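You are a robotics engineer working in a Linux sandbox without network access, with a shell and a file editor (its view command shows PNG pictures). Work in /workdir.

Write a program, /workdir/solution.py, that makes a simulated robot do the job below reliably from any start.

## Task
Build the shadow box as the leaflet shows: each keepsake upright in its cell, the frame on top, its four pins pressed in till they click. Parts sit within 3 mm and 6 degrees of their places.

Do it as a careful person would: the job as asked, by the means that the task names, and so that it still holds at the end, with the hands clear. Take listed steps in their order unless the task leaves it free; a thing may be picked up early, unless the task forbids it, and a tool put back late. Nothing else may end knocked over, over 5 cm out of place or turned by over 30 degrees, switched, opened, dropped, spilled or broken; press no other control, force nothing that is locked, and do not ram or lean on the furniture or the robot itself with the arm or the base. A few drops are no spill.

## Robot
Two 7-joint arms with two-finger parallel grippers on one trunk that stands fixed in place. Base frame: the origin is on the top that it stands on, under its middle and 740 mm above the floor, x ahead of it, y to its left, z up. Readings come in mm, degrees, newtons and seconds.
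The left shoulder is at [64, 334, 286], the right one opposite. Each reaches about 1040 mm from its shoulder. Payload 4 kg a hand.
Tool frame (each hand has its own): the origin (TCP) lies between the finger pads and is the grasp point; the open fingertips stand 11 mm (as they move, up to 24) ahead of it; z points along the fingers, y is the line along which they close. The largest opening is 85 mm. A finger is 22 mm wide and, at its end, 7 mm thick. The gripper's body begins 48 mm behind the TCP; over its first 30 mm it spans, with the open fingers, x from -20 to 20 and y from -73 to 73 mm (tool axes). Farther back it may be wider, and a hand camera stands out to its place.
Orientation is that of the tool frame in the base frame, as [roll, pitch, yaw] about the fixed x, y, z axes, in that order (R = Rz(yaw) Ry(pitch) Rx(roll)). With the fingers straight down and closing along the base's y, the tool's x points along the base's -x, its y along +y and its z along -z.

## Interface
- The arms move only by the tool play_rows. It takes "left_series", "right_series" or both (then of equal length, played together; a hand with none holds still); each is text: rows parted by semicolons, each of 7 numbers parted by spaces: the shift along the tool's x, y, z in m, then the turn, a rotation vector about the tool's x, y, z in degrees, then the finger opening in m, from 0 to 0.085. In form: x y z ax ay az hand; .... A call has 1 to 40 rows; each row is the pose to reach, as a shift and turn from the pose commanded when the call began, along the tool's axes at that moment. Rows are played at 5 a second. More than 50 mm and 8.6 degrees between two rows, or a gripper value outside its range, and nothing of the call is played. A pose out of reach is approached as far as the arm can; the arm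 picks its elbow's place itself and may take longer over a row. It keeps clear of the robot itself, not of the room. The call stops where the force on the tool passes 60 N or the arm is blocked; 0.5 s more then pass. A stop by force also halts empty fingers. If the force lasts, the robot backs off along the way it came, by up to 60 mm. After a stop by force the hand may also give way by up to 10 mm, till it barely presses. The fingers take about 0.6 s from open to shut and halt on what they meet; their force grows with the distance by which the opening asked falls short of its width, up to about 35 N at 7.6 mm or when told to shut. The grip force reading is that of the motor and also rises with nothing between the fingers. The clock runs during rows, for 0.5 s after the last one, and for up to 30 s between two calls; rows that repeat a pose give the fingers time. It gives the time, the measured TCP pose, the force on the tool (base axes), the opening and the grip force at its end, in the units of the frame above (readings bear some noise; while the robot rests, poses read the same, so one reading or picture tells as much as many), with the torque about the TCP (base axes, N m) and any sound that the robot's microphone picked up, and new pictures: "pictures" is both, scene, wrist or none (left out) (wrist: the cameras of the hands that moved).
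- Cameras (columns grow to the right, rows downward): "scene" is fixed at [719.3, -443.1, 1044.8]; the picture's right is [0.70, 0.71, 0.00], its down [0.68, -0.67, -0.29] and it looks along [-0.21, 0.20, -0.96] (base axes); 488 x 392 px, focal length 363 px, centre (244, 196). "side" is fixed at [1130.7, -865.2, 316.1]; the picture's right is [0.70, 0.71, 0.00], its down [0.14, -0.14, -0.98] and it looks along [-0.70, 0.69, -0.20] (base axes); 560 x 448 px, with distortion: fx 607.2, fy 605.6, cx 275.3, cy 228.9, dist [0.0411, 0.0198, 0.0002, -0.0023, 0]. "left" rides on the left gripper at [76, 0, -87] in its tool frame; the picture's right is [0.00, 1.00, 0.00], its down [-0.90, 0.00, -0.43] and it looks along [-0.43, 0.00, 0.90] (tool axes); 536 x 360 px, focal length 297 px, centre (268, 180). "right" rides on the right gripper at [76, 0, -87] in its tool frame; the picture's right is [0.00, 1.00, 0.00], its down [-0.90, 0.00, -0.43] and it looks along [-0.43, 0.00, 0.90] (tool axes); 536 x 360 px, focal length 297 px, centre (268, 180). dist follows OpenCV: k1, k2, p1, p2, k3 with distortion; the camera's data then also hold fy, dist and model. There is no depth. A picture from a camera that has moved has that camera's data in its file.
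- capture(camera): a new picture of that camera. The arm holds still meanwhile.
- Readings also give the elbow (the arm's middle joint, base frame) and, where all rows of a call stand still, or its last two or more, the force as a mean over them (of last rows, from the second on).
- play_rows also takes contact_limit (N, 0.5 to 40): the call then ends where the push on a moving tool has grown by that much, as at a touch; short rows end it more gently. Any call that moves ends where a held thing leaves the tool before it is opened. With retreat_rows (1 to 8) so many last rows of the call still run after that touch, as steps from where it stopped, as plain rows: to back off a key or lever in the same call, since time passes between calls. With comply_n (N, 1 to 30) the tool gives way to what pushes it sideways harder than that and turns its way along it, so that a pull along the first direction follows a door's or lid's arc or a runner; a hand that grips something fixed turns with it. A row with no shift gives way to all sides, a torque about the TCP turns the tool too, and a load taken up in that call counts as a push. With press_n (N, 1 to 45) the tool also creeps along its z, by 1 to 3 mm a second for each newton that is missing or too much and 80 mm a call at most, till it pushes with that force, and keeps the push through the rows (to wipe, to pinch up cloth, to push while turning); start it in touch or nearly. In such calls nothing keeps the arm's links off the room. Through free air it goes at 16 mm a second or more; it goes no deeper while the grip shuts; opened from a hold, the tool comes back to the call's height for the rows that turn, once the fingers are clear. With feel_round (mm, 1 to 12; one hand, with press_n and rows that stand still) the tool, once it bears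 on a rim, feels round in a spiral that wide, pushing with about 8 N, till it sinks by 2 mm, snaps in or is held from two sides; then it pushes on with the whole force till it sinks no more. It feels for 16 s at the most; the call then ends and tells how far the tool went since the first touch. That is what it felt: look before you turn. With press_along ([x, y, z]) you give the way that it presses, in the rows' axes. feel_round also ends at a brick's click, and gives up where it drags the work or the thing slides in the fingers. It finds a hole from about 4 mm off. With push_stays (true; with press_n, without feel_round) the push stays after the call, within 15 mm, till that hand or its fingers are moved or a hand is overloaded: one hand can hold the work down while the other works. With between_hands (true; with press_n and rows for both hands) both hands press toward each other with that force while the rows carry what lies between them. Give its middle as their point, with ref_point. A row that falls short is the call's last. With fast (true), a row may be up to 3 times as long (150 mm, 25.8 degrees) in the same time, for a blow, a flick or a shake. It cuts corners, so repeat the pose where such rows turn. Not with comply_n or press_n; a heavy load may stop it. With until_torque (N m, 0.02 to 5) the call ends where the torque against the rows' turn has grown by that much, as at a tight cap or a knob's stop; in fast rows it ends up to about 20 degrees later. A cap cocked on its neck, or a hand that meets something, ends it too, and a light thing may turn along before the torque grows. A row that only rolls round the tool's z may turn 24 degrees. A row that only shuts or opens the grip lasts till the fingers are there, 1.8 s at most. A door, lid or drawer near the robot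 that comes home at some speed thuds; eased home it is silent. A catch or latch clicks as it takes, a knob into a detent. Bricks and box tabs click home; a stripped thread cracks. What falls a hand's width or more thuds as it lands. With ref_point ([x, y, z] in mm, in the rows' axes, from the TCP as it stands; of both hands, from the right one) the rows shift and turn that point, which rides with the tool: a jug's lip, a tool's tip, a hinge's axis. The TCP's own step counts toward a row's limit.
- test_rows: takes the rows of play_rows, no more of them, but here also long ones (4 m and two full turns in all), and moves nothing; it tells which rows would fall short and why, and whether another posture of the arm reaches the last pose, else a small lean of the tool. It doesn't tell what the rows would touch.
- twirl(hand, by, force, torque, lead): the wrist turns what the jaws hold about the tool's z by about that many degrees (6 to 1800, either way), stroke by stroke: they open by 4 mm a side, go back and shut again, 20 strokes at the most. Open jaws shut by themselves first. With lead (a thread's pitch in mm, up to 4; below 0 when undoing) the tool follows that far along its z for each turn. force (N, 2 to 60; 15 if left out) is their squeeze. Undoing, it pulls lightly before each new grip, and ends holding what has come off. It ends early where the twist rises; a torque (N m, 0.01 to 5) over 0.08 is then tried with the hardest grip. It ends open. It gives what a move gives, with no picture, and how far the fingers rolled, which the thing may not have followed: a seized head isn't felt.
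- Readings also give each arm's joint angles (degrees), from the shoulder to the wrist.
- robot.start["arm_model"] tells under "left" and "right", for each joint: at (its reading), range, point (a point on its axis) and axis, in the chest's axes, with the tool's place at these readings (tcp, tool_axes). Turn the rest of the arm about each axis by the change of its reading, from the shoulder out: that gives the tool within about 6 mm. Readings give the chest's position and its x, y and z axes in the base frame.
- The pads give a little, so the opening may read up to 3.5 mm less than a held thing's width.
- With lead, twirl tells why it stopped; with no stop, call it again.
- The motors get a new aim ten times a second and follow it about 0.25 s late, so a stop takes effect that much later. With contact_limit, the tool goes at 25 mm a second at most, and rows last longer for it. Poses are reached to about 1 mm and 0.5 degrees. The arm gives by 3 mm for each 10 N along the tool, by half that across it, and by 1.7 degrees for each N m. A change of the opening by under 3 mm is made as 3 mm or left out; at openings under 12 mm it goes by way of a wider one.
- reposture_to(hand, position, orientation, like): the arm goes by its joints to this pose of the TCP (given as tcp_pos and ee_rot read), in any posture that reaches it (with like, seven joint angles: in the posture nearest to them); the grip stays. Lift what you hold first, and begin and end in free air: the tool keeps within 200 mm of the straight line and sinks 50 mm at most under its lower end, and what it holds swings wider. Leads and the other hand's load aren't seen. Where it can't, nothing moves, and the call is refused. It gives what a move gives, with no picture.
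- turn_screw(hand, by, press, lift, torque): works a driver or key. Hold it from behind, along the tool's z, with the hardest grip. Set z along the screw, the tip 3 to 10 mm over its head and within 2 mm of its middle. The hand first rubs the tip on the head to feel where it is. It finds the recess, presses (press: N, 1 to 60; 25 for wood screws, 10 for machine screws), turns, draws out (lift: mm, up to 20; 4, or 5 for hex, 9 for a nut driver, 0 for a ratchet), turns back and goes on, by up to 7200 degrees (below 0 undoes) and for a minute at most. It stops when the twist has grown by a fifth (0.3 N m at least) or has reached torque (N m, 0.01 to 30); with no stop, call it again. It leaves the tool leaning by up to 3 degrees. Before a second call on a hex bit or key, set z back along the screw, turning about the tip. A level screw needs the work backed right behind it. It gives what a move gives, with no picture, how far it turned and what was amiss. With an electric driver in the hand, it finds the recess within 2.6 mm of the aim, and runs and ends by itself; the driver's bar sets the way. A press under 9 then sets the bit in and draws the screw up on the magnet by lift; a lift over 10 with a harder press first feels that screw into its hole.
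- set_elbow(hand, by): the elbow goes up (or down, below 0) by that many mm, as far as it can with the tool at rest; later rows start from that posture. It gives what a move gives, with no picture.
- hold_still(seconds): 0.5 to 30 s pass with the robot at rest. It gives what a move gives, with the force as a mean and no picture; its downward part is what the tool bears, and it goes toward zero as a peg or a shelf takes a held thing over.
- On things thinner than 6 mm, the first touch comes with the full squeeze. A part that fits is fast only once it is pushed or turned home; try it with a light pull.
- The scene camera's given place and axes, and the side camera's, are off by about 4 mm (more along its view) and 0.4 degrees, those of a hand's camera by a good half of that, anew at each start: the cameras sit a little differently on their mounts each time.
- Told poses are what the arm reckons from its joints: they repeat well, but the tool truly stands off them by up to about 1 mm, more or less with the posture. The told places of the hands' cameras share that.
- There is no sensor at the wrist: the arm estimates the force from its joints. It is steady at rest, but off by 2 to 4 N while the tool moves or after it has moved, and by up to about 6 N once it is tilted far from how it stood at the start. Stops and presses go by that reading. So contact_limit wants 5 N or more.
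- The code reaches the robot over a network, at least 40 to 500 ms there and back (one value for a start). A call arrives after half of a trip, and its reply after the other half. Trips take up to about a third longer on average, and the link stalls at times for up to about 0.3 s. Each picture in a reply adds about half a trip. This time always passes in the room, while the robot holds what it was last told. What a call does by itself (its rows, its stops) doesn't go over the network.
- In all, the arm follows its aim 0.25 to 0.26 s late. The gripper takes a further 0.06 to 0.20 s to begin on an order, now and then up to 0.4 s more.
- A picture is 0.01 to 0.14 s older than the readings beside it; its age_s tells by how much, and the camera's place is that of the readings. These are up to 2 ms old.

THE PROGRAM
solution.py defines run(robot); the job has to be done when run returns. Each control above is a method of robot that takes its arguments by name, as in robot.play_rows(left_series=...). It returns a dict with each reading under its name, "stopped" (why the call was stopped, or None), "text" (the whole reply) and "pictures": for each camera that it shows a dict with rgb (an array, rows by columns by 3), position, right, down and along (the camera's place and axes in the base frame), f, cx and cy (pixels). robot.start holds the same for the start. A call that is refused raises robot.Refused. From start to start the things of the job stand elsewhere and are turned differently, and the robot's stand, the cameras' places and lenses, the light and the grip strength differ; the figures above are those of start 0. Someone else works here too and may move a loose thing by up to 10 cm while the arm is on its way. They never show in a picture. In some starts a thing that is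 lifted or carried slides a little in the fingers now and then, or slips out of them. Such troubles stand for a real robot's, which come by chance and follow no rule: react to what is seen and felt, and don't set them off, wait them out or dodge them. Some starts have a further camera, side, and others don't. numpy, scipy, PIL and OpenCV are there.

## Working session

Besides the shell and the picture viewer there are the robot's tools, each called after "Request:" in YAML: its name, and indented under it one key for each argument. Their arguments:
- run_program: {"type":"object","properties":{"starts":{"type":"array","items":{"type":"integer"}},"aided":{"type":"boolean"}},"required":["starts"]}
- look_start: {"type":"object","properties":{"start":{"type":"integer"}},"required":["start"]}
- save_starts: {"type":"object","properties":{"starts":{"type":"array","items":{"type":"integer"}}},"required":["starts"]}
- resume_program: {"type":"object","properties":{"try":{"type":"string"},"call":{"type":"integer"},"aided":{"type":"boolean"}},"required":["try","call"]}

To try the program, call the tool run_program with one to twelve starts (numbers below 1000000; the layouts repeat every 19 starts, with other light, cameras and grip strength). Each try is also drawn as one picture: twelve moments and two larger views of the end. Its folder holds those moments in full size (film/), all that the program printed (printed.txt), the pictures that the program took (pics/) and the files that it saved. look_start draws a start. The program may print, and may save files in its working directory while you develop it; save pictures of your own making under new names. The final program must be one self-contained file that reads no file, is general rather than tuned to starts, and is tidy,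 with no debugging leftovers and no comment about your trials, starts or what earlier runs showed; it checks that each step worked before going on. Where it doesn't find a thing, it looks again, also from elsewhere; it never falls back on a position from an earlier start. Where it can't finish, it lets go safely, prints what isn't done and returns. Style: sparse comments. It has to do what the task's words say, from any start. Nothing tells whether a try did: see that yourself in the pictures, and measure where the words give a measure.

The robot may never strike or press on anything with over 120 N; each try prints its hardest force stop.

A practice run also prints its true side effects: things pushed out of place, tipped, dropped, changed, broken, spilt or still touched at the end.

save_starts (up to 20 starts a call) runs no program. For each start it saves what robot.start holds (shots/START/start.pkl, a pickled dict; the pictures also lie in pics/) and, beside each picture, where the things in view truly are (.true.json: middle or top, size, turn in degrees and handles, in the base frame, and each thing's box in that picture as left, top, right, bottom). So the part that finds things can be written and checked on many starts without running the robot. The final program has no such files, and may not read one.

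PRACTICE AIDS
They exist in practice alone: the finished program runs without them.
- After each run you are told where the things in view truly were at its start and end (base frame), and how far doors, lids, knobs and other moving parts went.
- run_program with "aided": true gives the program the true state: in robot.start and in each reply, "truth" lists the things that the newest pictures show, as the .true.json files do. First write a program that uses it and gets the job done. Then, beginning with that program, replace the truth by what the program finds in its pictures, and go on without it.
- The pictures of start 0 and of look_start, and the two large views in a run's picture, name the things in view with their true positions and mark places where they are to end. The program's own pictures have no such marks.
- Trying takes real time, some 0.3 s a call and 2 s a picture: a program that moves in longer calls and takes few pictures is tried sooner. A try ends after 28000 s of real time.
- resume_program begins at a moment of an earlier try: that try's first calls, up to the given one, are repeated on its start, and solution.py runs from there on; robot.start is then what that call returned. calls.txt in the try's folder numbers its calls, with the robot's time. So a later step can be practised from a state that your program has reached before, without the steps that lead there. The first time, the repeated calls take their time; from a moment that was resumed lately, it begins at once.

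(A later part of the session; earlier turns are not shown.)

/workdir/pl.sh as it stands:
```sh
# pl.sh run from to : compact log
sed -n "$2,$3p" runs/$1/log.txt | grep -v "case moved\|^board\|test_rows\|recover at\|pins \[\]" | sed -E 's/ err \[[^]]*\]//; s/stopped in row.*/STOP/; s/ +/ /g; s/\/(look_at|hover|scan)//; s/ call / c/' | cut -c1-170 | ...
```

```bash
cd /workdir; cat src/f_job.py
```

```text
# ---------------------------------------------------------------- the job

class Job(Bench):

    def __init__(self, robot):
        super().__init__(robot)
        self.rack = None
        self.pressed = self.laid = 0

    def steps(self):
        return [("finding the case", self.begin),
                ("setting up the left camera", partial(self.calibrate, self.left)),
                ("setting up the right camera", partial(self.calibrate, self.right)),
                ("finding the kit", self.survey),
                *(("a long divider", partial(self.fit_divider, LONG, shift(0, y))) for y in (GROOVE_Y, -GROOVE_Y)),
                *(("a short divider", partial(self.fit_divider, SHORT, shift(x) @ turn(z=90))) for x in (GROOVE_X, -GROOVE_X)),
                *(("the " + tile.name, partial(self.fit_tile, tile, cell)) for tile, cell in zip(TILES, CELLS)),
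                ("the frame", self.fit_frame),
                *(("a pin", self.fit_pin) for _ in HOLES)]

    def begin(self):
        self.left.move(at_height(self.left.aim, 380))
        self.left.reposture(PARKED["left"])
        self.right.reposture(READY["right"])
        self.working = self.right
        self.find_case()
        self.find_board([self.views[0], self.views[1]])

    def survey(self):
        list(self.scan([k for k in range(4) if k not in self.views]))
        self.find_board([self.views[0], self.views[1]])
        racks = search(RACK, [self.views[2], self.views[3]], BENCH, RACK_TOP - 8, 2., range(-90, 90, 3))
        self.rack = np.median([T[:3, 3] for T in racks], 0)
        log('rack', self.rack)

    # ---- dividers

    def find_divider(self, length):
        for yaw, distance in ((270, 220), (90, 220), (270, 320), (90, 320)):
            view = self.look_at(self.rack, distance, [yaw], -3, 150)
            self.mask(view, self.rack)
            found = standing_dividers(view, around(shift(*self.rack), distance / 2))
            log('dividers', [(n, info(T)) for n, T in found])
            for n, T in found:
                if n == length and not covers(Box(self.case, 99, 87), T[:3, 3]):
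                    return T
        raise Setback("it is not to be seen")

    def fit_divider(self, length, slot):
        arm, part = self.right, Divider(length)
        self.use(arm)
        standing = self.find_divider(length)
        grasp = shift(length / 2 - 75, 0, -11) @ pointing(180, 20) @ shift(z=-fingertip(3))
        standing = min((standing @ turn(z=a) for a in (0, 180)), key=lambda T: self.effort(arm, T @ grasp))
        arm.travel(raised(standing @ grasp, 30), self.carry, 18)
        fit = Fit(Divider(length, 18), [arm.look()], standing, [1, 2, .1, .1, .1, 1])
        log('  seen', between(standing, fit.pose), fit.share, fit.count)
        if fit.share < 0.35:
            raise Setback("it is no longer where it was")
        self.take(fit.pose @ grasp, 3, 15, bulky=True)
        arm.move(raised(arm.aim, 14), stride=6)
        slot = min((slot @ turn(z=a) for a in (0, 180)),
                   key=lambda S: self.effort(arm, self.case @ S @ grasp) + abs(between(standing, self.case @ S)[5]) / 180)
        held = inv(grasp)
        for attempt in range(6):
            held = self.square_up(held, pose(slot[:3, 3] * 3.16, slot[:3, :3]))
            held = self.hover(slot @ shift(-5, 7, 32), held, part)
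            if self.lower_divider(self.case @ slot, held, (-1) ** attempt):
                return self.release(16)
            arm.move(at_height(arm.aim, self.carry), stride=4)
        raise Setback("it does not go into its grooves")

    def square_up(self, held, wall):
        """Presses the divider flat on a wall of the case, as it may have slid or turned in the fingers."""
        arm = self.working
        self.hover(wall @ shift(z=26 + 18), held)
        if arm.move(self.case @ wall @ shift(z=26 - 12) @ inv(held), stride=3, contact_limit=12):
            raise Setback("it does not come down on the case")
        st(arm, 'on wall %.1f' % ((arm.at @ held)[2, 3] - RIM - 26))
        pressed = raised(arm.aim, -4)
        arm.play([pressed @ shift(z=18) @ turn(y=a) @ shift(z=-18) for a in (0, 2.4, 2.4, -2, -2, 1.5, 1.5, -1, -1, .5, 0, 0)])
        st(arm, 'rocked %.1f' % ((arm.at @ held)[2, 3] - RIM - 26))
        arm.play([raised(arm.at, -0.7)] * 2)
        st(arm, 'eased %.1f' % ((arm.at @ held)[2, 3] - RIM - 26))
        held = inv(arm.at) @ levelled(arm.at @ held, RIM + 26)
        arm.move(raised(arm.aim, 7), stride=4)
        return held

    def lower_divider(self, slot, held, side):
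        """Rolled, one bottom edge finds both grooves and draws the loose case into line."""
        arm = self.working

        def tool(across, height, roll):
            return slot @ shift(0, side * across, height) @ turn(-side * roll) @ shift(0, -side * 1.5, 26) @ inv(held)

        arm.move(tool(-0.3, 2, 14))
        arm.through([tool(0.3, -1.5, 14), tool(3, -2.2, 14), tool(3, -2.6, 7), tool(2.6, -3.6, 0)], 0.8, 1.5)
        st(arm, 'entered')
        if arm.at[2, 3] - arm.aim[2, 3] > 1.8:
            return False
        arm.through([tool(1.9, -6, 0)], 0.8, 1.5)
        arm.move(tool(1.9, -31.5, 0), stride=2, contact_limit=8)
        st(arm, 'down %.1f' % ((arm.at @ held)[2, 3] - WALL))
        return (arm.at @ held)[2, 3] < WALL + 1.5

    # ---- tiles

    def best_of(self, fits):
        """Score and pose of a tile's best match; it counts less if it floats, or where a close look found nothing."""
        def score(fit):
            gap = min(p[2] - self.level(p) for p in apply(fit.pose, Tile.bodies[0]))
            missed = any(apart(fit.pose, T) < 15 for T in self.false)
            return fit.score / (1 + (max(0, gap - 3) / 4) ** 2) * (0.6 if missed else 1)

        return max(((score(fit), fit.pose) for fit in fits), key=lambda match: match[0], default=(0, None))

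    def locate(self, tile):
        """From the views at hand, or else in the free cells and then all over the bench."""
        slack = [5, 5, 1, 1, 1, 8]
        score, T = self.best_of(fit for view in self.views.values() for fit in tile.spot(view, BENCH, [9], 2., slack))
        log('  located', info(T) if score else None, score)
        if score > 0.4:
            return T
        self.use(self.right)
        view, fits = self.look_at_case(230), []
        for cell in CELLS[TILES.index(tile):]:
            if tile.likest([view], tile.both_ways(self.case @ cell))[0] > 0.5 and (T := self.inspect(tile, cell)) is not None:
                return T
        for view in chain([view], self.scan((0, 2, 4, 1, 5, 3))):
            fits += tile.spot(view, BENCH, [9, 36], 2., slack)
            score, T = self.best_of(fits)
            log('  located', info(T), score)
            if score > 0.45:
                break
        if score < 0.22:
            raise Setback("it is not to be seen")
        return T

    def takes(self, tile, T):
        for arm, grasp in product((self.right, self.left), tile.grasps):
            cost = grasp.cost + 0.5 * (arm is self.left) + 0.3 * (arm is not self.working) + self.effort(arm, T @ grasp.pose)
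            if cost < np.inf:
                yield cost + self.clash(T @ grasp.pose, grasp.width + 8), arm, grasp

    def setting(self, arm, grasp, cell):
        """The cost of setting a tile in the cell with this grasp, and the tool's poses for it."""
        goals = [self.case @ P @ grasp.pose for P in (entry(cell, 0, 0, 10), cell)]
        return fouling(cell, cell @ grasp.pose, grasp.width + 4) / 10 + max(self.effort(arm, T) for T in goals), goals

    def ways_to_cell(self, tile, cell, T):
        options = []
        for cost, arm, grasp in self.takes(tile, T):
            effort, goals = self.setting(arm, grasp, cell)
            options.append((cost + effort, arm, grasp, [T @ grasp.pose] + goals))
        return options

    def see_tile(self, tile, T):
        """The tile's pose in a fresh view from close by, where it was last seen at T."""
        view, slack, in_case = self.working.look(), [3, 3, 4, 8, 8, 6], self.level(T[:3, 3]) == self.case[2, 3]
        self.mask(view, T[:3, 3])
        self.false = [P for P in self.false if apart(P, T) > 15]
        fits = [tile.match([view], T, slack)]
        if self.best_of(fits)[0] < 0.6:
            fits += tile.spot(view, around(T, 70), [T[2, 3] - 5, T[2, 3] + 3], 1., slack)
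        score, seen = self.best_of(fits)
        log('  seen', info(seen), score)
        if score > (0.25 if in_case else 0.48):
            return tile.nearest(seen, T)
        if in_case and tile.likest([view], [T])[0] > 0.6:
            return T
        self.false.append(T)
        raise Setback("it is no longer where it was")

    def take_tile(self, tile, T, ways):
        """Takes the tile by the best of the ways that there are from its pose; tells the grasp and the tool's goal."""
        for _ in range(5):
            grasp, goals = self.choose(ways(T))
            arm, over = self.working, raised(goals[0], 35)
            arm.travel(over, self.carry if apart(over, arm.aim) > 30 else 0, 70)
            before, T = T, self.see_tile(tile, T)
            change = between(before, T)
            if norm(change[:3]) < 5 and norm(change[3:]) < 5:
                play = next((play for play in (12, 8) if self.clash(T @ grasp.pose, grasp.width + play) == 0), 5)
                self.take(T @ grasp.pose, grasp.width, play, tile.squeeze)
                return grasp, goals[-1]
        raise Setback("its place cannot be made out")

    def bring_near(self, tile, cell, T):
        """A tile that no hand takes to its cell with ease is first laid out on the board. Tells its pose."""
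        direct = min((way[0] for way in self.ways_to_cell(tile, cell, T)), default=np.inf) + len(self.failed)
        if direct < 4:
            return T
        spots = self.bare_spots(next(self.scan([0])), 42)
        easy = sorted(((grasp.cost + self.setting(arm, grasp, cell)[0], arm, grasp)
                       for arm, grasp in product((self.right, self.left), tile.grasps)), key=lambda way: way[0])[:6]
        ends = [(min(cost + self.effort(arm, P @ grasp.pose) for cost, arm, grasp in easy), P)
                for P in (flat(x, y, z + 2.5, yaw) for (x, y, z), yaw in product(spots, range(0, 360, 30)))]

        def ways(T):
            return self.transfers(T, self.takes(tile, T), ends)

        log('  relay', direct, min((way[0] for way in ways(T)), default=np.inf), np.array(spots).round().tolist())
        if min((way[0] for way in ways(T)), default=np.inf) > direct - 1:
            return T
        grasp, goal = self.take_tile(tile, T, ways)
        self.lay(goal)
        return goal @ inv(grasp.pose)

    def set_tile(self, tile, cell, grasp):
        """One corner dips into the cell and slides into the cell's corner; the tile is levelled there and lowered."""
        def tool(place, opening=grasp.width):
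            T = place @ inv(held)
            return self.case @ raised(T, fouling(cell, T, opening))

        arm, held = self.working, inv(grasp.pose)
        for _ in range(5):
            held = self.hover(entry(cell, -3.5, 13, 10), held, tile)
            arm.move(tool(entry(cell, -3.5, 3, 10)), stride=3)
            arm.through([tool(entry(cell, *stop)) for stop in ((-3.5, -6.5, 10), (3.5, -6.5, 10), (2, -6.5, 10), (2, -7, 0))], 1.5, 2)
            st(arm, 'entered')
            if arm.at[2, 3] - arm.aim[2, 3] < 2:
                low = at_height(entry(cell, 2, 0, 0), cell[2, 3] + 0.5) @ inv(held)
                drop = fouling(cell, raised(cell, 0.5) @ inv(held), grasp.width + 4)
                goal = self.case @ raised(low, min(drop, 16))
                arm.move(goal, stride=3, contact_limit=6)
                st(arm, 'down %.0f, short by %.1f' % (drop, arm.at[2, 3] - goal[2, 3]))
                if (arm.at @ held)[2, 3] < max(WALL - 12, (goal @ held)[2, 3] + 3):
                    return self.release(grasp.width + 4)
            arm.move(raised(arm.aim, 22), stride=3)
        raise Setback("it does not go into its cell")

    def inspect(self, tile, cell):
        """The pose in which the tile has come to rest in this cell, or None."""
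        view = self.look_at((self.case @ cell)[:3, 3], 170)
        if not self.see_case(view):
            self.regain_case(view)
            view = self.look_at((self.case @ cell)[:3, 3], 170)
        likeness, T = tile.in_cell(view, self.case @ cell)
        log('  rests', between(self.case @ cell, T), likeness)
        return T if likeness > 0.5 else None

    def fit_tile(self, tile, cell):
        def seated(T):
            return norm(between(self.case @ cell, tile.nearest(T, self.case @ cell))) < 6

        T = self.locate(tile)
        for _ in range(3):
            if not seated(T):
                T = self.bring_near(tile, cell, T)
                self.set_tile(tile, cell, self.take_tile(tile, T, partial(self.ways_to_cell, tile, cell))[0])
            T = self.inspect(tile, cell)
            if T is None:
                break
            if seated(T):
                return
        raise Setback("it does not lie flat in its cell")

    # ---- frame

    def find_frame(self):
        for view in self.scan((3, 2, 0, 4)):
            fit = FRAME.spot(view, BENCH, (27, 49, 15))
            log('frame', info(fit.pose), fit.score)
            if fit.score > 0.4:
                self.use(self.right)
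                view = self.look_at(fit.pose[:3, 3], 265, lean=15, row=140)
                fit = FRAME.match(view, fit.pose, [4, 4, 3, 2, 2, 3])
                log('frame', info(fit.pose), fit.score)
                if fit.score > 0.4:
                    return view, fit.pose
        raise Setback("it is not to be seen")

    def take_frame(self):
        """Takes the frame by one rail; tells the grasp and the frame's seat in the case's axes."""
        view, T = self.find_frame()
        arm, options = self.right, []
        for grasp, a in product(FRAME.grasps, (0, 180)):
            goals = [T @ grasp.pose, self.case @ flat(0, 0, 12, a) @ grasp.pose]
            cost = grasp.cost + sum(self.effort(arm, goal) for goal in goals) + self.clash(goals[0], 27)
            options.append((cost + norm(between(*goals)[3:]) / 90, arm, grasp, goals))
        grasp, goals = self.choose(options)
        arm.travel(raised(goals[0], 25), self.carry, 85)
        close = arm.look()
        if Fit(FRAME, [close], T, [1, 1, .5, .2, .2, .5]).share < 0.5:
            raise Setback("it is no longer where it was")
        self.take(Fit(FRAME, [close, view], T, [2, 2, 1, .5, .5, 2]).pose @ grasp.pose, grasp.width, 11, bulky=True)
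        return grasp, inv(self.case) @ goals[1] @ inv(grasp.pose)

    def fit_frame(self):
        """Tilted a little, one corner of the lip finds its corner of the case first."""
        grasp, seat = self.take_frame()
        arm = self.working
        rail, ahead = np.round(grasp.pose[:2, 3] / 90), np.round(grasp.pose[:2, 0])
        held = self.hover(seat @ shift(*(35 * ahead - 24 * rail), 20), inv(grasp.pose), FRAME)
        x, y = rail + ahead
        corner = shift(86 * x, 74 * y, -15)
        stops = [self.case @ seat @ shift(x * toward, y * toward, height) @ corner @ turn(-y * tilt, x * tilt) @ inv(held @ corner)
                 for toward, height, tilt in ((-2.5, 14, 1.5), (-2.5, 6, 1.5), (-2.5, 1.2, 1.5), (1.5, 1.2, 1.5), (0.5, 0.5, 0), (0, -0.5, 0))]
        arm.through(stops[:2], 6, 2)
        arm.through(stops[2:], 0.8, 0.4)
        st(arm, 'down')
        self.release(grasp.width + 11)
        view = self.look_at(self.case[:3, 3], 250, lean=15, row=140)
        fit = FRAME.match(view, self.case @ shift(z=12), [3, 3, 2, 1.5, 1.5, 2])
        heights = apply(fit.pose, lifted(HOLES, 0))[:, 2]
        log('  frame on', between(self.case, fit.pose), fit.score, heights)
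        if fit.score < 0.4 or heights.max() > RIM + 13.5 or apart(fit.pose, self.case) > 8:
            raise Setback("it does not sit in the case")
        self.top, self.height, self.case = FRAME, heights.mean(), levelled(fit.pose, RIM)
        self.carry = 120.

    # ---- pins

    def footing(self, point):
        """The height of what a pin's head lies on; beside the board it could not lie so near the edge."""
        return max(self.level(point), BOARD_TOP * covers(Box(self.board, 128, 145), point))

    def pin_views(self):
        """The glass comes last, as brass keepsakes show through it."""
        for view in self.scan((0, 1, 4, 5, 2, 3)):
            view.hide(apply(self.case, prism(rectangle(200, 176), -RIM, 25)))
            yield view
        self.use(self.right)
        yield self.look_at_case(200)

    def find_pin(self):
        """A loose pin as seen from close by, and that view."""
        views = self.pin_views()
        while True:
            while not self.loose:
                view = next(views, None)
                if view is None:
                    self.false = []
                    raise Setback("no loose pin is to be seen")
                self.loose = [fit for fit in pins_in(view, BENCH, self.footing) if all(apart(fit.pose, T) > 12 for T in self.false)]
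                log('pins', [(f.stance, *f.pose[:3, 3].round().tolist(), round(heading_of(f.pose)), round(float(f.score), 2)) for f in self.loose])
            fit = self.loose.pop(0)
            self.false.append(fit.pose)
            self.plan_pin(fit)
            close, view = self.look_at_pin(fit)
            if close:
                self.false.pop()
                return close, view

    def look_at_pin(self, fit):
        view = self.look_at(apply(fit.pose, (0, 0, 2)), 125)
        found = pins_in(view, around(fit.pose, 30), self.footing)
        log('  close', [(f.stance, *f.pose[:3, 3].round(1).tolist(), round(heading_of(f.pose)), round(float(f.score), 2)) for f in found])
        return min((f for f in found if f.score > 0.55), key=lambda f: apart(f.pose, fit.pose), default=None), view

    def plan_pin(self, fit):
        """A grasp that brings the pin to a free hole, or one that lays it out for such a grasp."""
        T, both = fit.pose, (self.right, self.left)
        others = [Box(levelled(other.pose, other.pose[2, 3] + 12), 10, 10) for other in self.loose if apart(other.pose, T) > 8]
        holes = [(0, self.case @ flat(*HOLES[k], 22, a)) for k in range(4) if k not in self.pinned for a in range(0, 360, 20)]

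        def takes(arms, grasps):
            costs = [grasp.cost + 3 * self.clash(T @ grasp.pose, grasp.width + 4, others) for grasp in grasps]
            for arm in arms:
                ways = ((costs[k] + (arm is self.left) + self.effort(arm, T @ grasps[k].pose), arm, grasps[k])
                        for k in np.argsort(costs))
                yield from islice((way for way in ways if way[0] < np.inf), 60)

        if fit.stance == "standing":
            options = self.transfers(T, takes(both, grasps_round(shift(z=-1.1), (0, -10, -20, 10))), holes, self.outward)
        elif fit.stance == "upended":
            toppling = [(cost, raised(P, 2) @ shift(z=5.5) @ turn(y=-50) @ shift(z=-5.5)) for cost, P in self.layouts()]
            options = self.transfers(T, takes(both, grasps_round(upended((0, 0, 6.5)), (20, -20))), toppling)
        else:
            yaws = [wrap(yaw_of(P) - heading_of(T), 90) for P in (self.board, self.case)]
            options = (self.transfers(T, takes(both[:1], grasps_to_insert()), holes, self.outward)
                       + self.transfers(T, takes(both, grasps_to_shift(yaws)), self.layouts()))
        return self.choose(options)

    def outward(self, T):
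        """From 0, where the hand's camera faces the case's middle, to 1."""
        facing = apply(T, (0, 0, 20)) - apply(T, (76, 0, -87))
        return (1 - unit(facing[:2]) @ unit((self.case - T)[:2, 3])) / 2

    def layouts(self):
        """Costs and poses of a pin laid on the board for the right hand."""
        spots = [apply(self.board, (x, y, 6.5)) for x, y in product((20, 60), (-40, 0, 40))]
        spot = max(spots, key=lambda p: min([60] + [norm(p - fit.pose[:3, 3]) for fit in self.loose]) + p[0] / 10)
        grasp = grasps_to_insert()[0].pose
        return [(4 + 6 * self.laid + self.effort(self.right, P @ grasp), P) for P in (lying(spot, a) for a in range(0, 360, 30))]

    def take_pin(self, fit, view):
        """Tells the pin's pose in the hand and where it is to go."""
        grasp, goals = self.plan_pin(fit)
        arm, pin, T = self.working, fit.part, fit.pose
        arm.travel(raised(goals[0], 30), self.carry, 60)
        close = arm.look()
        self.mask(close, T[:3, 3], behind=False)
        if close.colours(apply(T, np.vstack(pin.bodies)))[1].mean() > 0.5:
            slack = [.5, 2, 2, 5, 3, .1] if fit.stance == "lying" else [2, 2, .5, .1, .1, .1]
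            T = Fit(pin, [view, close] if view.arm is arm else [close], T, slack, (6, 3, 2, 2)).pose
            log('  two views', between(fit.pose, T), pin.overlap(close, brass_in(close), T))
            if pin.overlap(close, brass_in(close), T) < 0.4:
                raise Setback("it is no longer where it was")
        resting = lying(apply(T, (0, 0, 5.5)), heading_of(T)) if fit.stance == "lying" else at_height(T, fit.pose[2, 3])
        gripped = self.take(resting @ grasp.pose, grasp.width, 5, squeeze=grasp.width - 4, least=9)
        return inv(gripped) @ T, goals[1] @ inv(grasp.pose)

    def see_hole(self, k, view):
        hole = at_height(self.case, self.height) @ shift(*HOLES[k])
        fit = Fit(HOLE, [view], hole, [2, 2, .01, .01, .01, .01], (6, 3, 2))
        log('  hole', between(hole, fit.pose)[:2], fit.share, fit.count)
        if fit.share < 0.7 or fit.count < 6.5 or apart(fit.pose, hole) > 3:
            return False
        self.case = shift(*(fit.pose - hole)[:2, 3]) @ self.case
        return True

    def insert_pin(self, held, end):
        arm, end = self.working, inv(self.case) @ end
        k = norm(HOLES - end[:2, 3], axis=1).argmin()
        square = turn(z=-np.degrees(np.arctan2(held[1, 0], held[1, 1])))
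        held, touching = held @ square, flat(*HOLES[k], self.height - RIM + 19, yaw_of(end)) @ square
        for _ in range(3):
            held = self.hover(raised(touching, 14), held, LYING, partial(self.see_hole, k))
            if self.feel_for_hole(self.case @ touching @ inv(held), held):
                self.pinned.append(k)
                return self.release(22)
        raise Setback("it does not go into its hole")

    def feel_for_hole(self, goal, held):
        """One camera leaves the tip's distance in doubt; where the tip misses, the height of the touch settles it."""
        def sinks(T):
            arm.move(raised(T, 5), stride=4)
            arm.move(raised(T, -6), stride=1.2, contact_limit=7)
            st(arm, 'peck %.1f' % (T[2, 3] - arm.at[2, 3]))
            return arm.at[2, 3] < T[2, 3] - 4.5

        arm = self.working
        sight = apply(goal @ held, (0, 0, -19)) - apply(goal, arm.mount[:3, 3])
        x, y = unit(sight[:2])
        for along, across in ((0, 0), (0, 0), (2.2, 0), (-2.2, 0), (0, 2.2), (0, -2.2), (4.4, 0), (-4.4, 0)):
            T = shift(x * along - y * across, y * along + x * across) @ goal
            if sinks(T):
                arm.move(raised(T, -13), stride=1.5, contact_limit=12)
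                st(arm, 'in %.1f' % (T[2, 3] - arm.at[2, 3]))
                return True
            early = arm.at[2, 3] + 0.7 - goal[2, 3]
            if abs(early) > 6:
                raise Setback("it does not sit in the fingers as it should")
            if along == across == 0:
                goal = shift(*sight * early / sight[2]) @ goal
            arm.move(raised(arm.aim, 5), stride=3)
        return False

    def press_pin(self, k):
        """Shut fingers press the head down, harder step by step, till it clicks."""
        arm = self.working
        ways = [shift(*HOLES[k], self.height - RIM + 12) @ pointing(yaw) @ shift(z=-fingertip(0)) for yaw in range(0, 360, 20)]
        home = min(ways, key=lambda T: self.effort(arm, self.case @ T) + 2 * self.outward(self.case @ T)
                   + norm(between(arm.aim, self.case @ T)[3:]) / 200)
        arm.move(at_height(arm.aim, max(arm.aim[2, 3], 120)), 0)
        self.hover(raised(home, 36))
        home = self.case @ home
        arm.move(raised(home, 16), stride=6)
        for depth in range(8, 33, 3):
            arm.play(arm.line(raised(home, -depth), stride=2) + [raised(home, -depth)] * 2)
            left, clicked = arm.at[2, 3] - home[2, 3], "snap" in arm.reply["text"]
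            st(arm, 'pressed %.1f' % left)
            if clicked or left < 0.5 or arm.force[2] > 48 or arm.reply["stopped"]:
                break
        arm.move(raised(home, 30), stride=4)
        if left < -4 and not clicked:
            self.pinned.remove(k)
            raise Setback("it is not in its hole")
        if left >= 0.5 and not clicked:
            raise Setback("it does not click")

    def fit_pin(self):
        for _ in range(4):
            if len(self.pinned) > self.pressed:
                self.press_pin(self.pinned[-1])
                self.pressed, self.laid = self.pressed + 1, 0
                return
            fit, view = self.find_pin()
            held, end = self.take_pin(fit, view)
            if tilt_of(end) < 45:
                self.insert_pin(held, end)
            else:
                self.lay(end @ inv(held))
                self.laid += 1
                fit.stance, fit.pose = "lying", lying(apply(end, (0, 0, 5.5)), heading_of(end))
                self.loose.insert(0, fit)
        raise Setback("it cannot be brought to a hole")


def succeeds(robot, name, task):
    try:
        task()
        return True
    except (Setback, robot.Refused, ValueError, cv2.error) as setback:
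        print(f"{name}: {setback}")
        log('SETBACK', name, setback, '' if isinstance(setback, Setback) else 'BUG ' + traceback.format_exc())
        return False


def work(job, steps):
    robot, failures = job.robot, 0
    while steps and failures < 6:
        log('STEP', steps[0][0], job.working.reply['time'])
        if succeeds(robot, *steps[0]):
            steps, failures, job.failed, job.planned, job.false = steps[1:], 0, [], [], []
            checkpoint(job, len(steps))
        else:
            failures += 1
            succeeds(robot, "clearing the hand", job.recover)
    succeeds(robot, "raising the hand", job.rest)
    print("Not done: " + ", ".join(name for name, _ in steps) if steps else "The shadow box is built.")


def run(robot):
    job = Job(robot)
    work(job, job.steps())
```

```bash
cd /workdir; cat src/e_bench.py
```

```text
# ---------------------------------------------------------------- the bench

STATIONS = [("right", READY["right"], 85), ("right", READY["right"], 0),
            ("right", shift(560, -180, 330) @ pointing(180, 20), 85),
            ("right", shift(750, -180, 330) @ pointing(180, 20), 85),
            ("left", shift(260, -60, 310) @ pointing(90, 20), 85),
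            ("left", shift(260, 100, 330) @ pointing(90, 20), 85)]
Box = namedtuple("Box", "top x y")


def around(T, by):
    return T[0, 3] - by, T[0, 3] + by, T[1, 3] - by, T[1, 3] + by


def covers(box, point):
    return (np.abs(apply(inv(box.top), point)[:2]) < (box.x, box.y)).all()


class Bench:
    """The two arms, what they have seen, and where the case stands."""

    def __init__(self, robot):
        self.robot = robot
        self.left, self.right = Arm(robot, "left"), Arm(robot, "right")
        self.working = self.right
        self.posts = np.array([self.left.chain.points[0, :2], self.right.chain.points[0, :2], (0, 0)])
        self.views = {}
        self.case = self.board = self.source = None
        self.top, self.height, self.carry = CASE, RIM, 92.
        self.pinned, self.loose = [], []
        self.planned, self.failed, self.false = [], [], []

    def use(self, arm):
        """Only one arm is over the bench at a time, and it begins untwisted."""
        if arm is not self.working:
            self.rest()
            self.working.reposture(PARKED[self.working.side])
            self.working = arm
            arm.reposture(READY[arm.side])
        elif abs(arm.q[2]) > 60:
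            log('  reposture', arm.side, arm.q)
            self.rest()
            arm.reposture(READY[arm.side])

    # ---- room to move

    def boxes(self):
        """The board, its bar, the case and the frame's rails: the middle of the top, half length and half width."""
        rails = [Box(at_height(self.case, self.height) @ shift(x, y), width / 2, height / 2)
                 for x, y, width, height in (FRAME.rails if self.top is FRAME else ())]
        return [Box(self.board, 125, 142), Box(self.board @ shift(0, 122.5, BAR_TOP - BOARD_TOP), 100, 12),
                Box(self.case, 99, 87)] + rails

    def level(self, point):
        return max([0] + [box.top[2, 3] for box in self.boxes() if covers(box, point)])

    def clash(self, T, opening, others=()):
        """How deep the open fingers would reach into what stands about."""
        corners = apply(T, finger_corners(opening))
        depth = 0.
        for top, x, y in chain(self.boxes(), others):
            p = apply(inv(top), corners)
            depth = max(depth, np.min([x + 1 - np.abs(p[:, 0]), y + 1 - np.abs(p[:, 1]), -p[:, 2]], 0).max())
        return depth

    def effort(self, arm, T):
        """Strain, and nearness of the hand to the robot's posts, the bench, what borders it and the pins that are in."""
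        guards = apply(T, GUARD[:, :3])
        gaps = norm(guards[:, None, :2] - self.posts, axis=2) - GUARD[:, 3:] - 52
        gap = (gaps + np.maximum(guards[:, 2:] - 380, 0)).min()
        centres, radii = guards[:len(HAND)], HAND[:, 3]
        low = 50 - (centres[:, 2] - radii).min()
        back = (centres[:, 1] + radii - 0.5 * centres[:, 2])[centres[:, 0] + radii > 240].max(initial=0)
        beyond = (centres[:, 0] + radii - 850)[centres[:, 2] - radii < 220].max(initial=0)
        heads = min([30] + [(norm(centres - apply(self.case, (*HOLES[k], 20)), axis=1) - radii).min() for k in self.pinned])
        if gap < 0 or low > 25:
            return np.inf
        return arm.chain.strain(T) + max(0, 20 - gap) / 6 + max(0, low) / 4 + back / 25 + beyond / 20 + (30 - heads) / 6

    def transfers(self, T, takes, ends, extra=lambda tool: 0):
        """Options for a thing at T: the cheapest takes (cost, arm, grasp), each with its cheapest ends (cost, pose)."""
        options = []
        for cost, arm, grasp in sorted((take for take in takes if take[0] < np.inf), key=lambda take: take[0])[:8]:
            tools = [P @ grasp.pose for _, P in ends]
            costs = [cost + end[0] + self.effort(arm, tool) + extra(tool) for end, tool in zip(ends, tools)]
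            options += [(costs[k], arm, grasp, [T @ grasp.pose, tools[k]]) for k in np.argsort(costs)[:2]]
        return options

    def choose(self, options):
        """Of options (cost, arm, grasp, goals), the cheapest that the robot can reach; what has failed costs more."""
        def price(option):
            return option[0] + 3 * sum(norm(between(T, option[3][0])) < 14 for T in self.failed)

        options = sorted((option for option in options if option[0] < np.inf), key=price)
        self.planned = [option[3][0] for option in options[:1]]
        for arm in dict.fromkeys(option[1] for option in options):
            self.use(arm)
            best, least = None, np.inf
            for option in [option for option in options if option[1] is arm][:8]:
                grasp, goals = option[2:]
                cost = price(option) + (arm.detour(goals, self.carry, grasp.width + 8) if price(option) < least else 0)
                if cost < least:
                    best, least = (grasp, goals), cost
            if best:
                log('  plan', arm.side, least, best[0].cost, best[0].width)
                self.planned = best[1][:1]
                return best
        raise Setback("it is out of reach")

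    # ---- looking

    def scan(self, order=range(len(STATIONS))):
        """Fresh views of the bench, from one place after another."""
        for k in order:
            side, station, opening = STATIONS[k]
            arm = getattr(self, side)
            self.use(arm)
            arm.travel(station, self.carry + 60, exactly=False)
            arm.grip(opening)
            self.views[k] = arm.look()
            if k == 0 and self.board is not None:
                self.find_board([self.views[k]])
            yield self.views[k]

    def hidden(self, point, eye):
        return any(self.level(p) > p[2] for p in point + np.arange(3, 45, 3)[:, None] * unit(eye - point))

    def vantage(self, arm, point, distance, yaws, lean, row):
        """A pose with a clear sight of the point, swung about it as far as the arm's reach asks."""
        x, y = unit(point[:2] - arm.chain.points[0, :2])
        best, least = None, np.inf
        for swing in (0, -8, 8, -16, 16, -24, 24, -32, 32):
            for yaw in yaws if abs(swing) / 10 < least else ():
                T = arm.camera_on(point, distance, turn(-y * swing, x * swing) @ pointing(yaw, lean), row)
                cost = self.effort(arm, T) + abs(swing) / 10 + norm(between(arm.aim, T)[3:]) / 200
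                if cost < least and cost + 2 * (hidden := self.hidden(point, apply(T, arm.mount[:3, 3]))) < least:
                    best, least = T, cost + 2 * hidden
        if best is None:
            raise Setback("its place cannot be looked at")
        return best

    def look_at(self, point, distance, yaws=range(0, 360, 30), lean=20, row=130, opening=85):
        arm = self.working
        arm.travel(self.vantage(arm, point, distance, yaws, lean, row), self.carry, opening, exactly=False)
        return arm.look()

    def mask(self, view, point, behind=True):
        """Hides the bar and the case in a view of a point beside them; if asked, also where they stand behind it."""
        for top, x, y in self.boxes()[1:3]:
            p, eye = apply(inv(top), [point, view.pose[:3, 3]])[:, :2]
            outside = np.abs(p) > (x, y)
            if outside.any() and (behind or not (outside & (eye * np.sign(p) > (x, y))).any()):
                view.hide(apply(top, prism(rectangle(2 * x, 2 * y), 10 - top[2, 3], 0)), margin=1)

    def bare_spots(self, view, radius):
        """A few places on the board with so much bare wood round them, or as much as there is."""
        grid = area_grid((-125, 125, -142, 110), 2.)
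        points = apply(self.board, lifted(grid.reshape(-1, 2), 0))
        colours, seen = view.colours(points)
        bare = (alike(colours, np.median(colours[seen], 0), 1.3) > 0.5) & seen
        room = 2 * distance_transform_edt(np.pad(bare.reshape(grid.shape[:2]), 1))[1:-1, 1:-1].ravel()
        spots = []
        for point in sorted(points[room >= min(radius, room.max() - 2)], key=lambda p: -p[0] - 0.3 * p[1]):
            if len(spots) < 4 and all(norm(point - spot) > 40 for spot in spots):
                spots.append(point)
        return spots

    def find_case(self):
        for _ in self.scan():
            if len(self.views) >= 4:
                views = list(self.views.values())
                fits = [Fit(CASE, views, guess, [9, 9, 1, .05, .05, 4])
                        for guess in search(CASE, views, BENCH, RIM, 3., range(-45, 135, 2), 5)]
                best = max(fits, key=lambda f: f.count)
                log('case', info(best.pose), best.share)
                if best.share > 0.4:
                    self.case = levelled(best.pose, RIM)
                    return
        raise Setback("it is not to be seen")

    def find_board(self, views):
        guesses = search(BOARD, views, BENCH, BOARD_TOP, 3., range(-44, 45, 2))
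        best = max((Fit(BOARD, views, guess, [9, 9, .1, .05, .05, 4]) for guess in guesses), key=lambda f: f.count)
        log('board', info(best.pose), best.share, best.count)
        if best.share > 0.5 or self.board is None:
            self.board = levelled(best.pose, BOARD_TOP)

    def calibrate(self, arm):
        self.use(arm)
        ahead = 180 + arm.chain.bearing(self.case @ DOWN)
        self.look_at_case(260, [ahead])
        views = [self.look_at(self.case[:3, 3], distance, [ahead + yaw], lean, 140)
                 for yaw, lean, distance in ((0, 10, 240), (80, 0, 220), (-80, 0, 220), (20, -15, 200))]
        case = levelled(calibrate(arm, CASE, views, levelled(self.case, RIM)), RIM)
        fits = [Fit(CASE, [view], case, [2, 2, 1, .05, .05, 1], (4, 2)) for view in views]
        log('calibrated', info(case), between(np.eye(4), arm.correction), [(round(float(f.share), 2), round(apart(f.pose, case), 2)) for f in fits])
        if any(fit.share < 0.6 or apart(fit.pose, case) > 1.5 for fit in fits):
            arm.correction = np.eye(4)
            raise Setback("the views of the case do not agree")
        self.case, arm.gain = case, arm.gain * CASE.balance(views, case)

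    def see_case(self, view, within=0):
        """Follows the case in this view, or searches for it within that many mm. False if too little of it shows."""
        for k in self.pinned:
            view.hide(apply(self.case, prism(disc(8, *HOLES[k]), 10, 36)))
        fit = Fit(self.top, [view], levelled(self.case, self.height), [3, 3, 0.7, .05, .05, 2])
        if within and fit.share < 0.8:
            yaws = yaw_of(self.case) + np.arange(-60, 61, 2)
            for guess in search(self.top, [view], around(self.case, within), self.height, 2., yaws, 3):
                other = Fit(self.top, [view], guess, [5, 5, 0.7, .05, .05, 3])
                fit = other if other.count > 1.15 * fit.count else fit
        log('  case moved', between(self.case, raised(fit.pose, RIM - self.height))[[0, 1, 2, 5]], fit.share, fit.count, fit.doubt[[0, 1, 5]])
        if fit.share < 0.7 or fit.count < (80 if within else 25) or fit.doubt[:2].max() > 0.5:
            return False
        self.case = raised(fit.pose, RIM - self.height)
        return True

    def regain_case(self, view, hidden=lambda view: None):
        """Finds the case anew in wider views than this one."""
        for distance, swing in ((270, 0), (340, 0), (400, 0), (340, 50), (340, -50)):
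            yaw = yaw_of(view.tool @ DOWN) + swing
            wide = self.look_at(self.case[:3, 3], distance, [yaw, yaw - 60, yaw + 60], 15, 110, None)
            hidden(wide)
            if self.see_case(wide, 240):
                return
        raise Setback("the case is not to be seen")

    def look_at_case(self, distance, yaws=range(0, 360, 30)):
        view = self.look_at(self.case[:3, 3], distance, yaws, 15, 140)
        if not self.see_case(view):
            self.regain_case(view)
            view = self.look_at(self.case[:3, 3], distance, yaws, 15, 140)
        return view

    # ---- handling

    def take(self, goal, width, play, squeeze=9., bulky=False, least=None):
        """Down round a thing of this width, with so much play between the fingers, and up with it."""
        arm = self.working
        arm.move(raised(goal, 22), width + play, stride=6)
        if not arm.move(goal, stride=4, contact_limit=8):
            st(arm, 'in the way')
            if norm(between(arm.at, goal)) > 4:
                raise Setback("something is in the way of the fingers")
        found = arm.grip(width - squeeze)
        st(arm, 'gripped')
        if not (least or max(width - 4.5, width / 2)) < found < width + 2:
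            raise Setback("it was not gripped")
        self.source, gripped, arm.bulky = arm.aim, arm.at, bulky
        if not arm.rise(arm.aim[2, 3] + 16, 4):
            raise Setback("it did not come up")
        return gripped

    def hover(self, place, held=np.eye(4), part=None, check=None):
        """Brings a held part to a place in the case's axes, sees both at once, and tells its pose in the hand."""
        def hide_part(view):
            for body in part.bodies if part else ():
                view.hide(apply(view.tool @ held, body))

        arm, steady = self.working, False
        for _ in range(5):
            before, goal = self.case, self.case @ place @ inv(held)
            arm.travel(goal, self.carry if apart(goal, arm.aim) > 70 else 0)
            view = arm.look()
            if part:
                fit = part.in_hand(view, held)
                log('  in hand', between(view.tool @ held, fit.pose), fit.share, fit.count, arm.width)
                if fit.share < 0.4:
                    raise Setback("it does not sit in the fingers as it should")
                held = inv(view.tool) @ fit.pose
            hide_part(view)
            if not ((check and check(view)) or self.see_case(view) or steady):
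                self.regain_case(view, hide_part)
                steady = norm(between(before, self.case)) < 2
            elif norm(between(before, self.case)) < 4:
                return held
        raise Setback("the case does not stay in sight")

    def release(self, opening):
        arm = self.working
        arm.grip(opening)
        self.source, arm.bulky = None, False
        arm.rise(max(arm.aim[2, 3] + 25, 80), 6)

    def lay(self, goal):
        arm = self.working
        arm.travel(raised(goal, 14), self.carry)
        arm.move(goal, stride=2, contact_limit=6)
        st(arm, 'laid')
        self.release(arm.width + 8)

    def recover(self):
        """Puts back what is still held, clears the hand and forgets where the loose things were."""
        arm = self.working
        st(arm, 'recover')
        self.views, self.loose = {}, []
        self.failed, self.planned = self.failed + self.planned, []
        if self.source is not None and arm.width > arm.opening + 0.6:
            if apart(arm.aim, self.source) > 5:
                arm.travel(raised(self.source, 16), self.carry)
            arm.move(self.source, stride=2, contact_limit=6)
        self.release(max(arm.width + 5, arm.opening))

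    def rest(self):
        self.working.travel(READY[self.working.side], self.carry + 60, exactly=False)
```

```bash
cd /workdir; sed -n 120,140p runs/046_start4/trace.txt | cut -c1-200; ./pl.sh 046_start4 70 170
```

```text
148 300.3 right at [ 465.5 -278.7   79.6] rot [-179.9, -20.2, -89.5] q [  38.3   37.9   25.   108.4    6.4   42.4 -111.6] F [ 0.2  1.5 -2.1] w 16.1 []
149 307.4 right at [ 383.9 -219.3  258.7] rot [-179.3, -14.7, -36.0] q [ 43.5   2.8  13.6 115.3  15.1  56.1 -73.6] F [ 0.7 -0.7 -2.1] w 16.1 []
150 309.4 right at [ 329.4 -179.8  329.6] rot [-179.9, -20.0, 0.2] q [ 49.9 -11.6   6.2 115.8  16.8  61.9 -49.7] F [-0.3  0.2 -0.7] w 16.1 []
151 315.3 right at [ 230.2 -680.1  349.7] rot [-179.8, -0.2, -69.8] q [-60.9  10.4   4.4  87.1  -1.   82.4  -4.5] F [ 0.9  2.7 -1.9] w 16.1 []
152 318.4 left at [330.3 -79.  330.4] rot [-179.9, 0.0, -60.2] q [55.7 25.  -1.3 70.1  0.6 85.   3.3] F [ 1.6 -0.5  0.6] w 85.1 []
154 321.3 left at [ 245.6 -212.6   69.2] rot [-178.8, 0.2, -93.1] q [66.9 49.5 -8.8 76.6  9.7 54.4 14.8] F [ 2.1 -1.4  0.7] w 70.4 []
156 323.7 left at [ 248.2 -212.6   56.8] rot [179.8, -0.2, -93.2] q [65.5 50.7 -9.7 76.7  9.1 53.3 16.2] F [2.2 0.1 1.6] w 31.2 []
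157 325.7 left at [ 248.6 -212.5   34.8] rot [179.8, -0.1, -93.2] q [65.6 52.6 -9.5 77.3  9.4 50.8 15.9] F [ 1.  -0.3  0.6] w 31.2 []
158 327.9 left at [ 248.4 -212.9   35.5] rot [179.9, -0.2, -93.3] q [65.6 52.6 -9.4 77.2  9.4 50.8 15.9] F [1.1 0.4 3.8] w 17.6 []
159 329.5 left at [ 248.4 -213.1   51.3] rot [179.9, -0.2, -93.3] q [65.5 51.2 -9.7 76.8  9.3 52.6 16. ] F [ 0.8 -2.  -1.8] w 17.2 []
160 332.8 left at [ 431.8 -239.1   80.4] rot [-169.8, -9.9, -90.4] q [55.5 53.1 -5.9 67.5 11.3 46.3 24.2] F [ 1.6 -0.4 -0.7] w 17.2 []
162 334.6 left at [ 434.9 -238.7   79.8] rot [-171.7, -16.3, -93.2] q [ 49.2  51.6 -11.4  73.3   9.2  37.9  30.7] F [ 0.4 -0.2 -1.1] w 17.2 []
163 341.3 left at [ 437.4 -239.7   60.2] rot [177.7, -6.7, -90.9] q [ 49.   62.5 -13.1  50.2   6.5  64.   33.6] F [0.5 0.1 0.6] w 17.2 ['heard: crack']
164 342.8 left at [ 437.3 -240.1   57.1] rot [177.7, -6.7, -90.9] q [ 49.   62.8 -13.1  50.1   6.5  63.8  33.7] F [ 1.5 -0.6  1.8] w 17.2 ["stopped in row 4 (left hand): the force on the tool changed 
165 345.2 left at [ 437.3 -240.2   79.2] rot [177.7, -6.7, -90.9] q [ 49.1  61.4 -13.3  49.    6.4  66.3  33.6] F [ 1.8 -0.5 -0.5] w 17.2 []
166 346.8 left at [ 436.2 -239.2   89.9] rot [-171.8, -16.3, -92.9] q [ 46.7  51.6 -16.3  72.2  14.7  40.   26.9] F [ 0.3 -0.6 -0.3] w 17.2 []
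168 348.8 left at [ 432.7 -240.    79.9] rot [-169.9, -15.1, -93.0] q [ 49.4  51.8 -13.7  73.3  16.2  38.4  24.3] F [ 1.5 -1.   0.5] w 17.2 []
169 354.8 left at [ 433.7 -241.7   60.9] rot [179.5, -5.4, -91.1] q [ 49.2  62.7 -16.4  50.2  12.2  64.4  29.8] F [ 1.9 -1.   0.2] w 17.2 []
170 356.3 left at [ 434.9 -241.3   58.2] rot [179.5, -5.5, -91.0] q [ 49.1  62.8 -16.4  50.4  12.3  64.   29.8] F [1.9 0.1 1.8] w 17.2 ["stopped in row 3 (left hand): the force on the tool changed by 
171 358.7 left at [ 434.5 -241.6   79.8] rot [179.5, -5.5, -91.0] q [ 49.1  61.4 -16.6  49.2  12.   66.4  29.9] F [ 1.7 -0.2 -0.6] w 17.2 []
172 359.9 left at [ 433.4 -239.8   89.8] rot [-169.8, -15.0, -92.9] q [ 46.1  52.1 -20.5  72.7  24.2  40.8  18.8] F [ 0.8 -0.9 -0.2] w 17.2 []
 gripped at [ 731.1 -251.1 42. ] F [-0.9 -0.5 0.4] w 2.90 
 elbow right [ 40. 51.4 43.1 84.2 -15. 54.9 -83. ]
 #24 square_up r c109 on wall 0.2 at [ 586.9 -278.8 73.9] F [-1.3 1.6 0.9] w 2.90 STOP
 rocked -0.2 at [ 588. -279.2 73.5] F [-0.6 0.8 4.2] w 2.90 
 eased -0.2 at [ 588. -279.2 73.5] F [-2.4 1.4 1.1] w 2.90 
 #25 fit_divider r c115 in hand [ 0.7 -0.43 -0.01 -0. 0. 0.13] 0.89 30.24 2.90
 entered at [ 524.3 -278.8 69.7] F [0.2 1.6 0.6] w 2.90 
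 down -0.0 at [ 524.4 -279.1 43.5] F [0.1 1.6 3.9] w 2.90 
 cp 15 c121
STEP a short divider 246.60
 #26 find_divider r c125dividers [(157, array([ 736.5, -217.6, 30. , -0.9, 0.1]))]
 #27 fit_divider r c128 seen [ 0.06 -0.33 -0. 0. 0. 0.04] 0.75 55.62
 gripped at [ 731.6 -218.1 41.5] F [-2.3 -1. -1.1] w 2.90 
 #28 square_up r c136 on wall 0.1 at [ 400.5 -279.6 73.8] F [-0.7 2. 2. ] w 2.90 STOP
 rocked -0.8 at [ 401.6 -279.8 72.9] F [-2. 2.6 7.7] w 2.90 
 eased -0.8 at [ 402.1 -279.7 72.9] F [-1.9 0.9 4.3] w 2.90 
 #29 fit_divider r c142 in hand [ 0.68 -0.45 -0.01 -0. 0. 0.14] 0.87 28.68 2.90
 entered at [ 466.1 -278.6 68.6] F [ 0.9 0.5 -0.7] w 2.90 
 down 0.0 at [ 466.1 -278.4 42.9] F [-1.4 2.5 5.3] w 2.90 
 cp 14 c148
STEP the lighthouse 300.30
 located [ 246.8 -204.9 8.3 -3. 1. ] 0.81
 plan left 0.80 0.00 19
 #30 see_tile l c155 seen [ 248.6 -204.4 9.8 -3.3 0.1] 0.91
 gripped at [ 248.4 -212.9 35.5] F [1.1 0.4 3.8] w 17.60 
 #31 set_tile l c161 in hand [-0.66 4.6 -6.34 6.49 -2.28 1.46] 0.92 36.00 17.20
 entered at [ 437.4 -239.7 60.2] F [0.5 0.1 0.6] w 17.20 ['heard: crack']
 down 0, short by 15.6 at [ 437.3 -240.1 57.1] F [ 1.5 -0.6 1.8] w 17.20 STOP
 #32 set_tile l c167 in hand [-0.02 -0.01 -0.49 -0.96 1.92 0.23] 1.00 39.00 17.20
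 entered at [ 433.7 -241.7 60.9] F [ 1.9 -1. 0.2] w 17.20 
 down 0, short by 16.2 at [ 434.9 -241.3 58.2] F [1.9 0.1 1.8] w 17.20 STOP
 #33 set_tile l c173 in hand [ 0.06 -0.1 -0.45 -1.88 1.2 0.17] 1.00 39.00 17.20
 entered at [ 432.1 -243.1 60.3] F [ 0.6 -0.1 0.6] w 17.20 
 down 10, short by 5.7 at [ 432.7 -243.1 58.2] F [ 1.7 -0.3 0.9] w 17.20 STOP
 #34 set_tile l c179 in hand [ 0.06 -0.09 -0.13 -0.68 1.3 -0.24] 1.00 38.00 17.20
 entered at [ 429.9 -242.8 60.1] F [ 2.4 -1. 0.3] w 17.20 
 down 10, short by 6.6 at [ 430.7 -242.9 59. ] F [ 1.4 -0.1 0.9] w 17.20 STOP
 #35 set_tile l c185 in hand [ 0.06 -0.01 -0.11 -1.05 0.89 -0.16] 1.00 38.00 17.20
 entered at [ 428.4 -243.3 61. ] F [ 1.8 0.9 -1.2] w 16.70 
 down 10, short by 6.4 at [ 428.7 -242.7 58.8] F [1.9 0.2 0.5] w 16.70 STOP
SETBACK the lighthouse it does not go into its cell 
 elbow left [ 53.6 56. -34.2 76. 33.2 58.1 -0.1]
STEP the lighthouse 410.80
 located None 0
 #36 look_at_case r c199 located [ 309.2 -210.7 9. -3.3 0. ] 0.13
 #37 locate r c202 located [ 245. -204.4 8.3 -3. 1.3] 0.48
 plan left 1.16 0.25 19
 #38 see_tile l c209 seen [ 248.8 -210.1 1.4 -3.4 6.7] 0.81
 plan left 6.29 0.25 19
 #39 see_tile l c213 seen [ 247.7 -202.8 2.6 -4.3 13.2] 0.53
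 plan left 9.02 1.25 39.50
 #40 see_tile l c217 seen [ 246.2 -203.6 7.2 -4.2 7.5] 0.75
 plan left 3.14 0.25 19
 #41 see_tile l c221 seen [ 249.2 -209.1 1.8 -3.8 7. ] 0.80
 plan left 6.37 0.00 19
 #42 see_tile l c224 seen [ 247.5 -209. 1.9 -2.2 7.3] 0.77
 in the way at [ 247.2 -213.9 36.5] F [ 0.7 -1.1 3.1] w 23.50 STOP
SETBACK the lighthouse something is in the way of the fingers 
STEP the lighthouse 480.90
 located None 0
 #43 look_at_case r c234 located [ 309.4 -210.6 9. -2.6 0. ] 0.13
 #44 locate r c237 located [ 245.1 -204.5 8.3 -2.8 1.3] 0.50
 plan right 1.51 1.00 19
 #45 see_tile r c241 seen [ 247.2 -211.2 2.1 -3.2 4.6] 0.85
```

```bash
cd /workdir; cat t8.py; rm -f v/a.png; python3 t8.py 3 046_start4:30,31,32,33,38,42
```

```text
from lib import *
import sys
ims=[]
for a in sys.argv[2:]:
    r,ks=a.split(':'); vs=load(r)
    ims+=[show(vs[int(k)],s=1) for k in ks.split(',')]
mont(ims,'v/a.png',int(sys.argv[1]))
```

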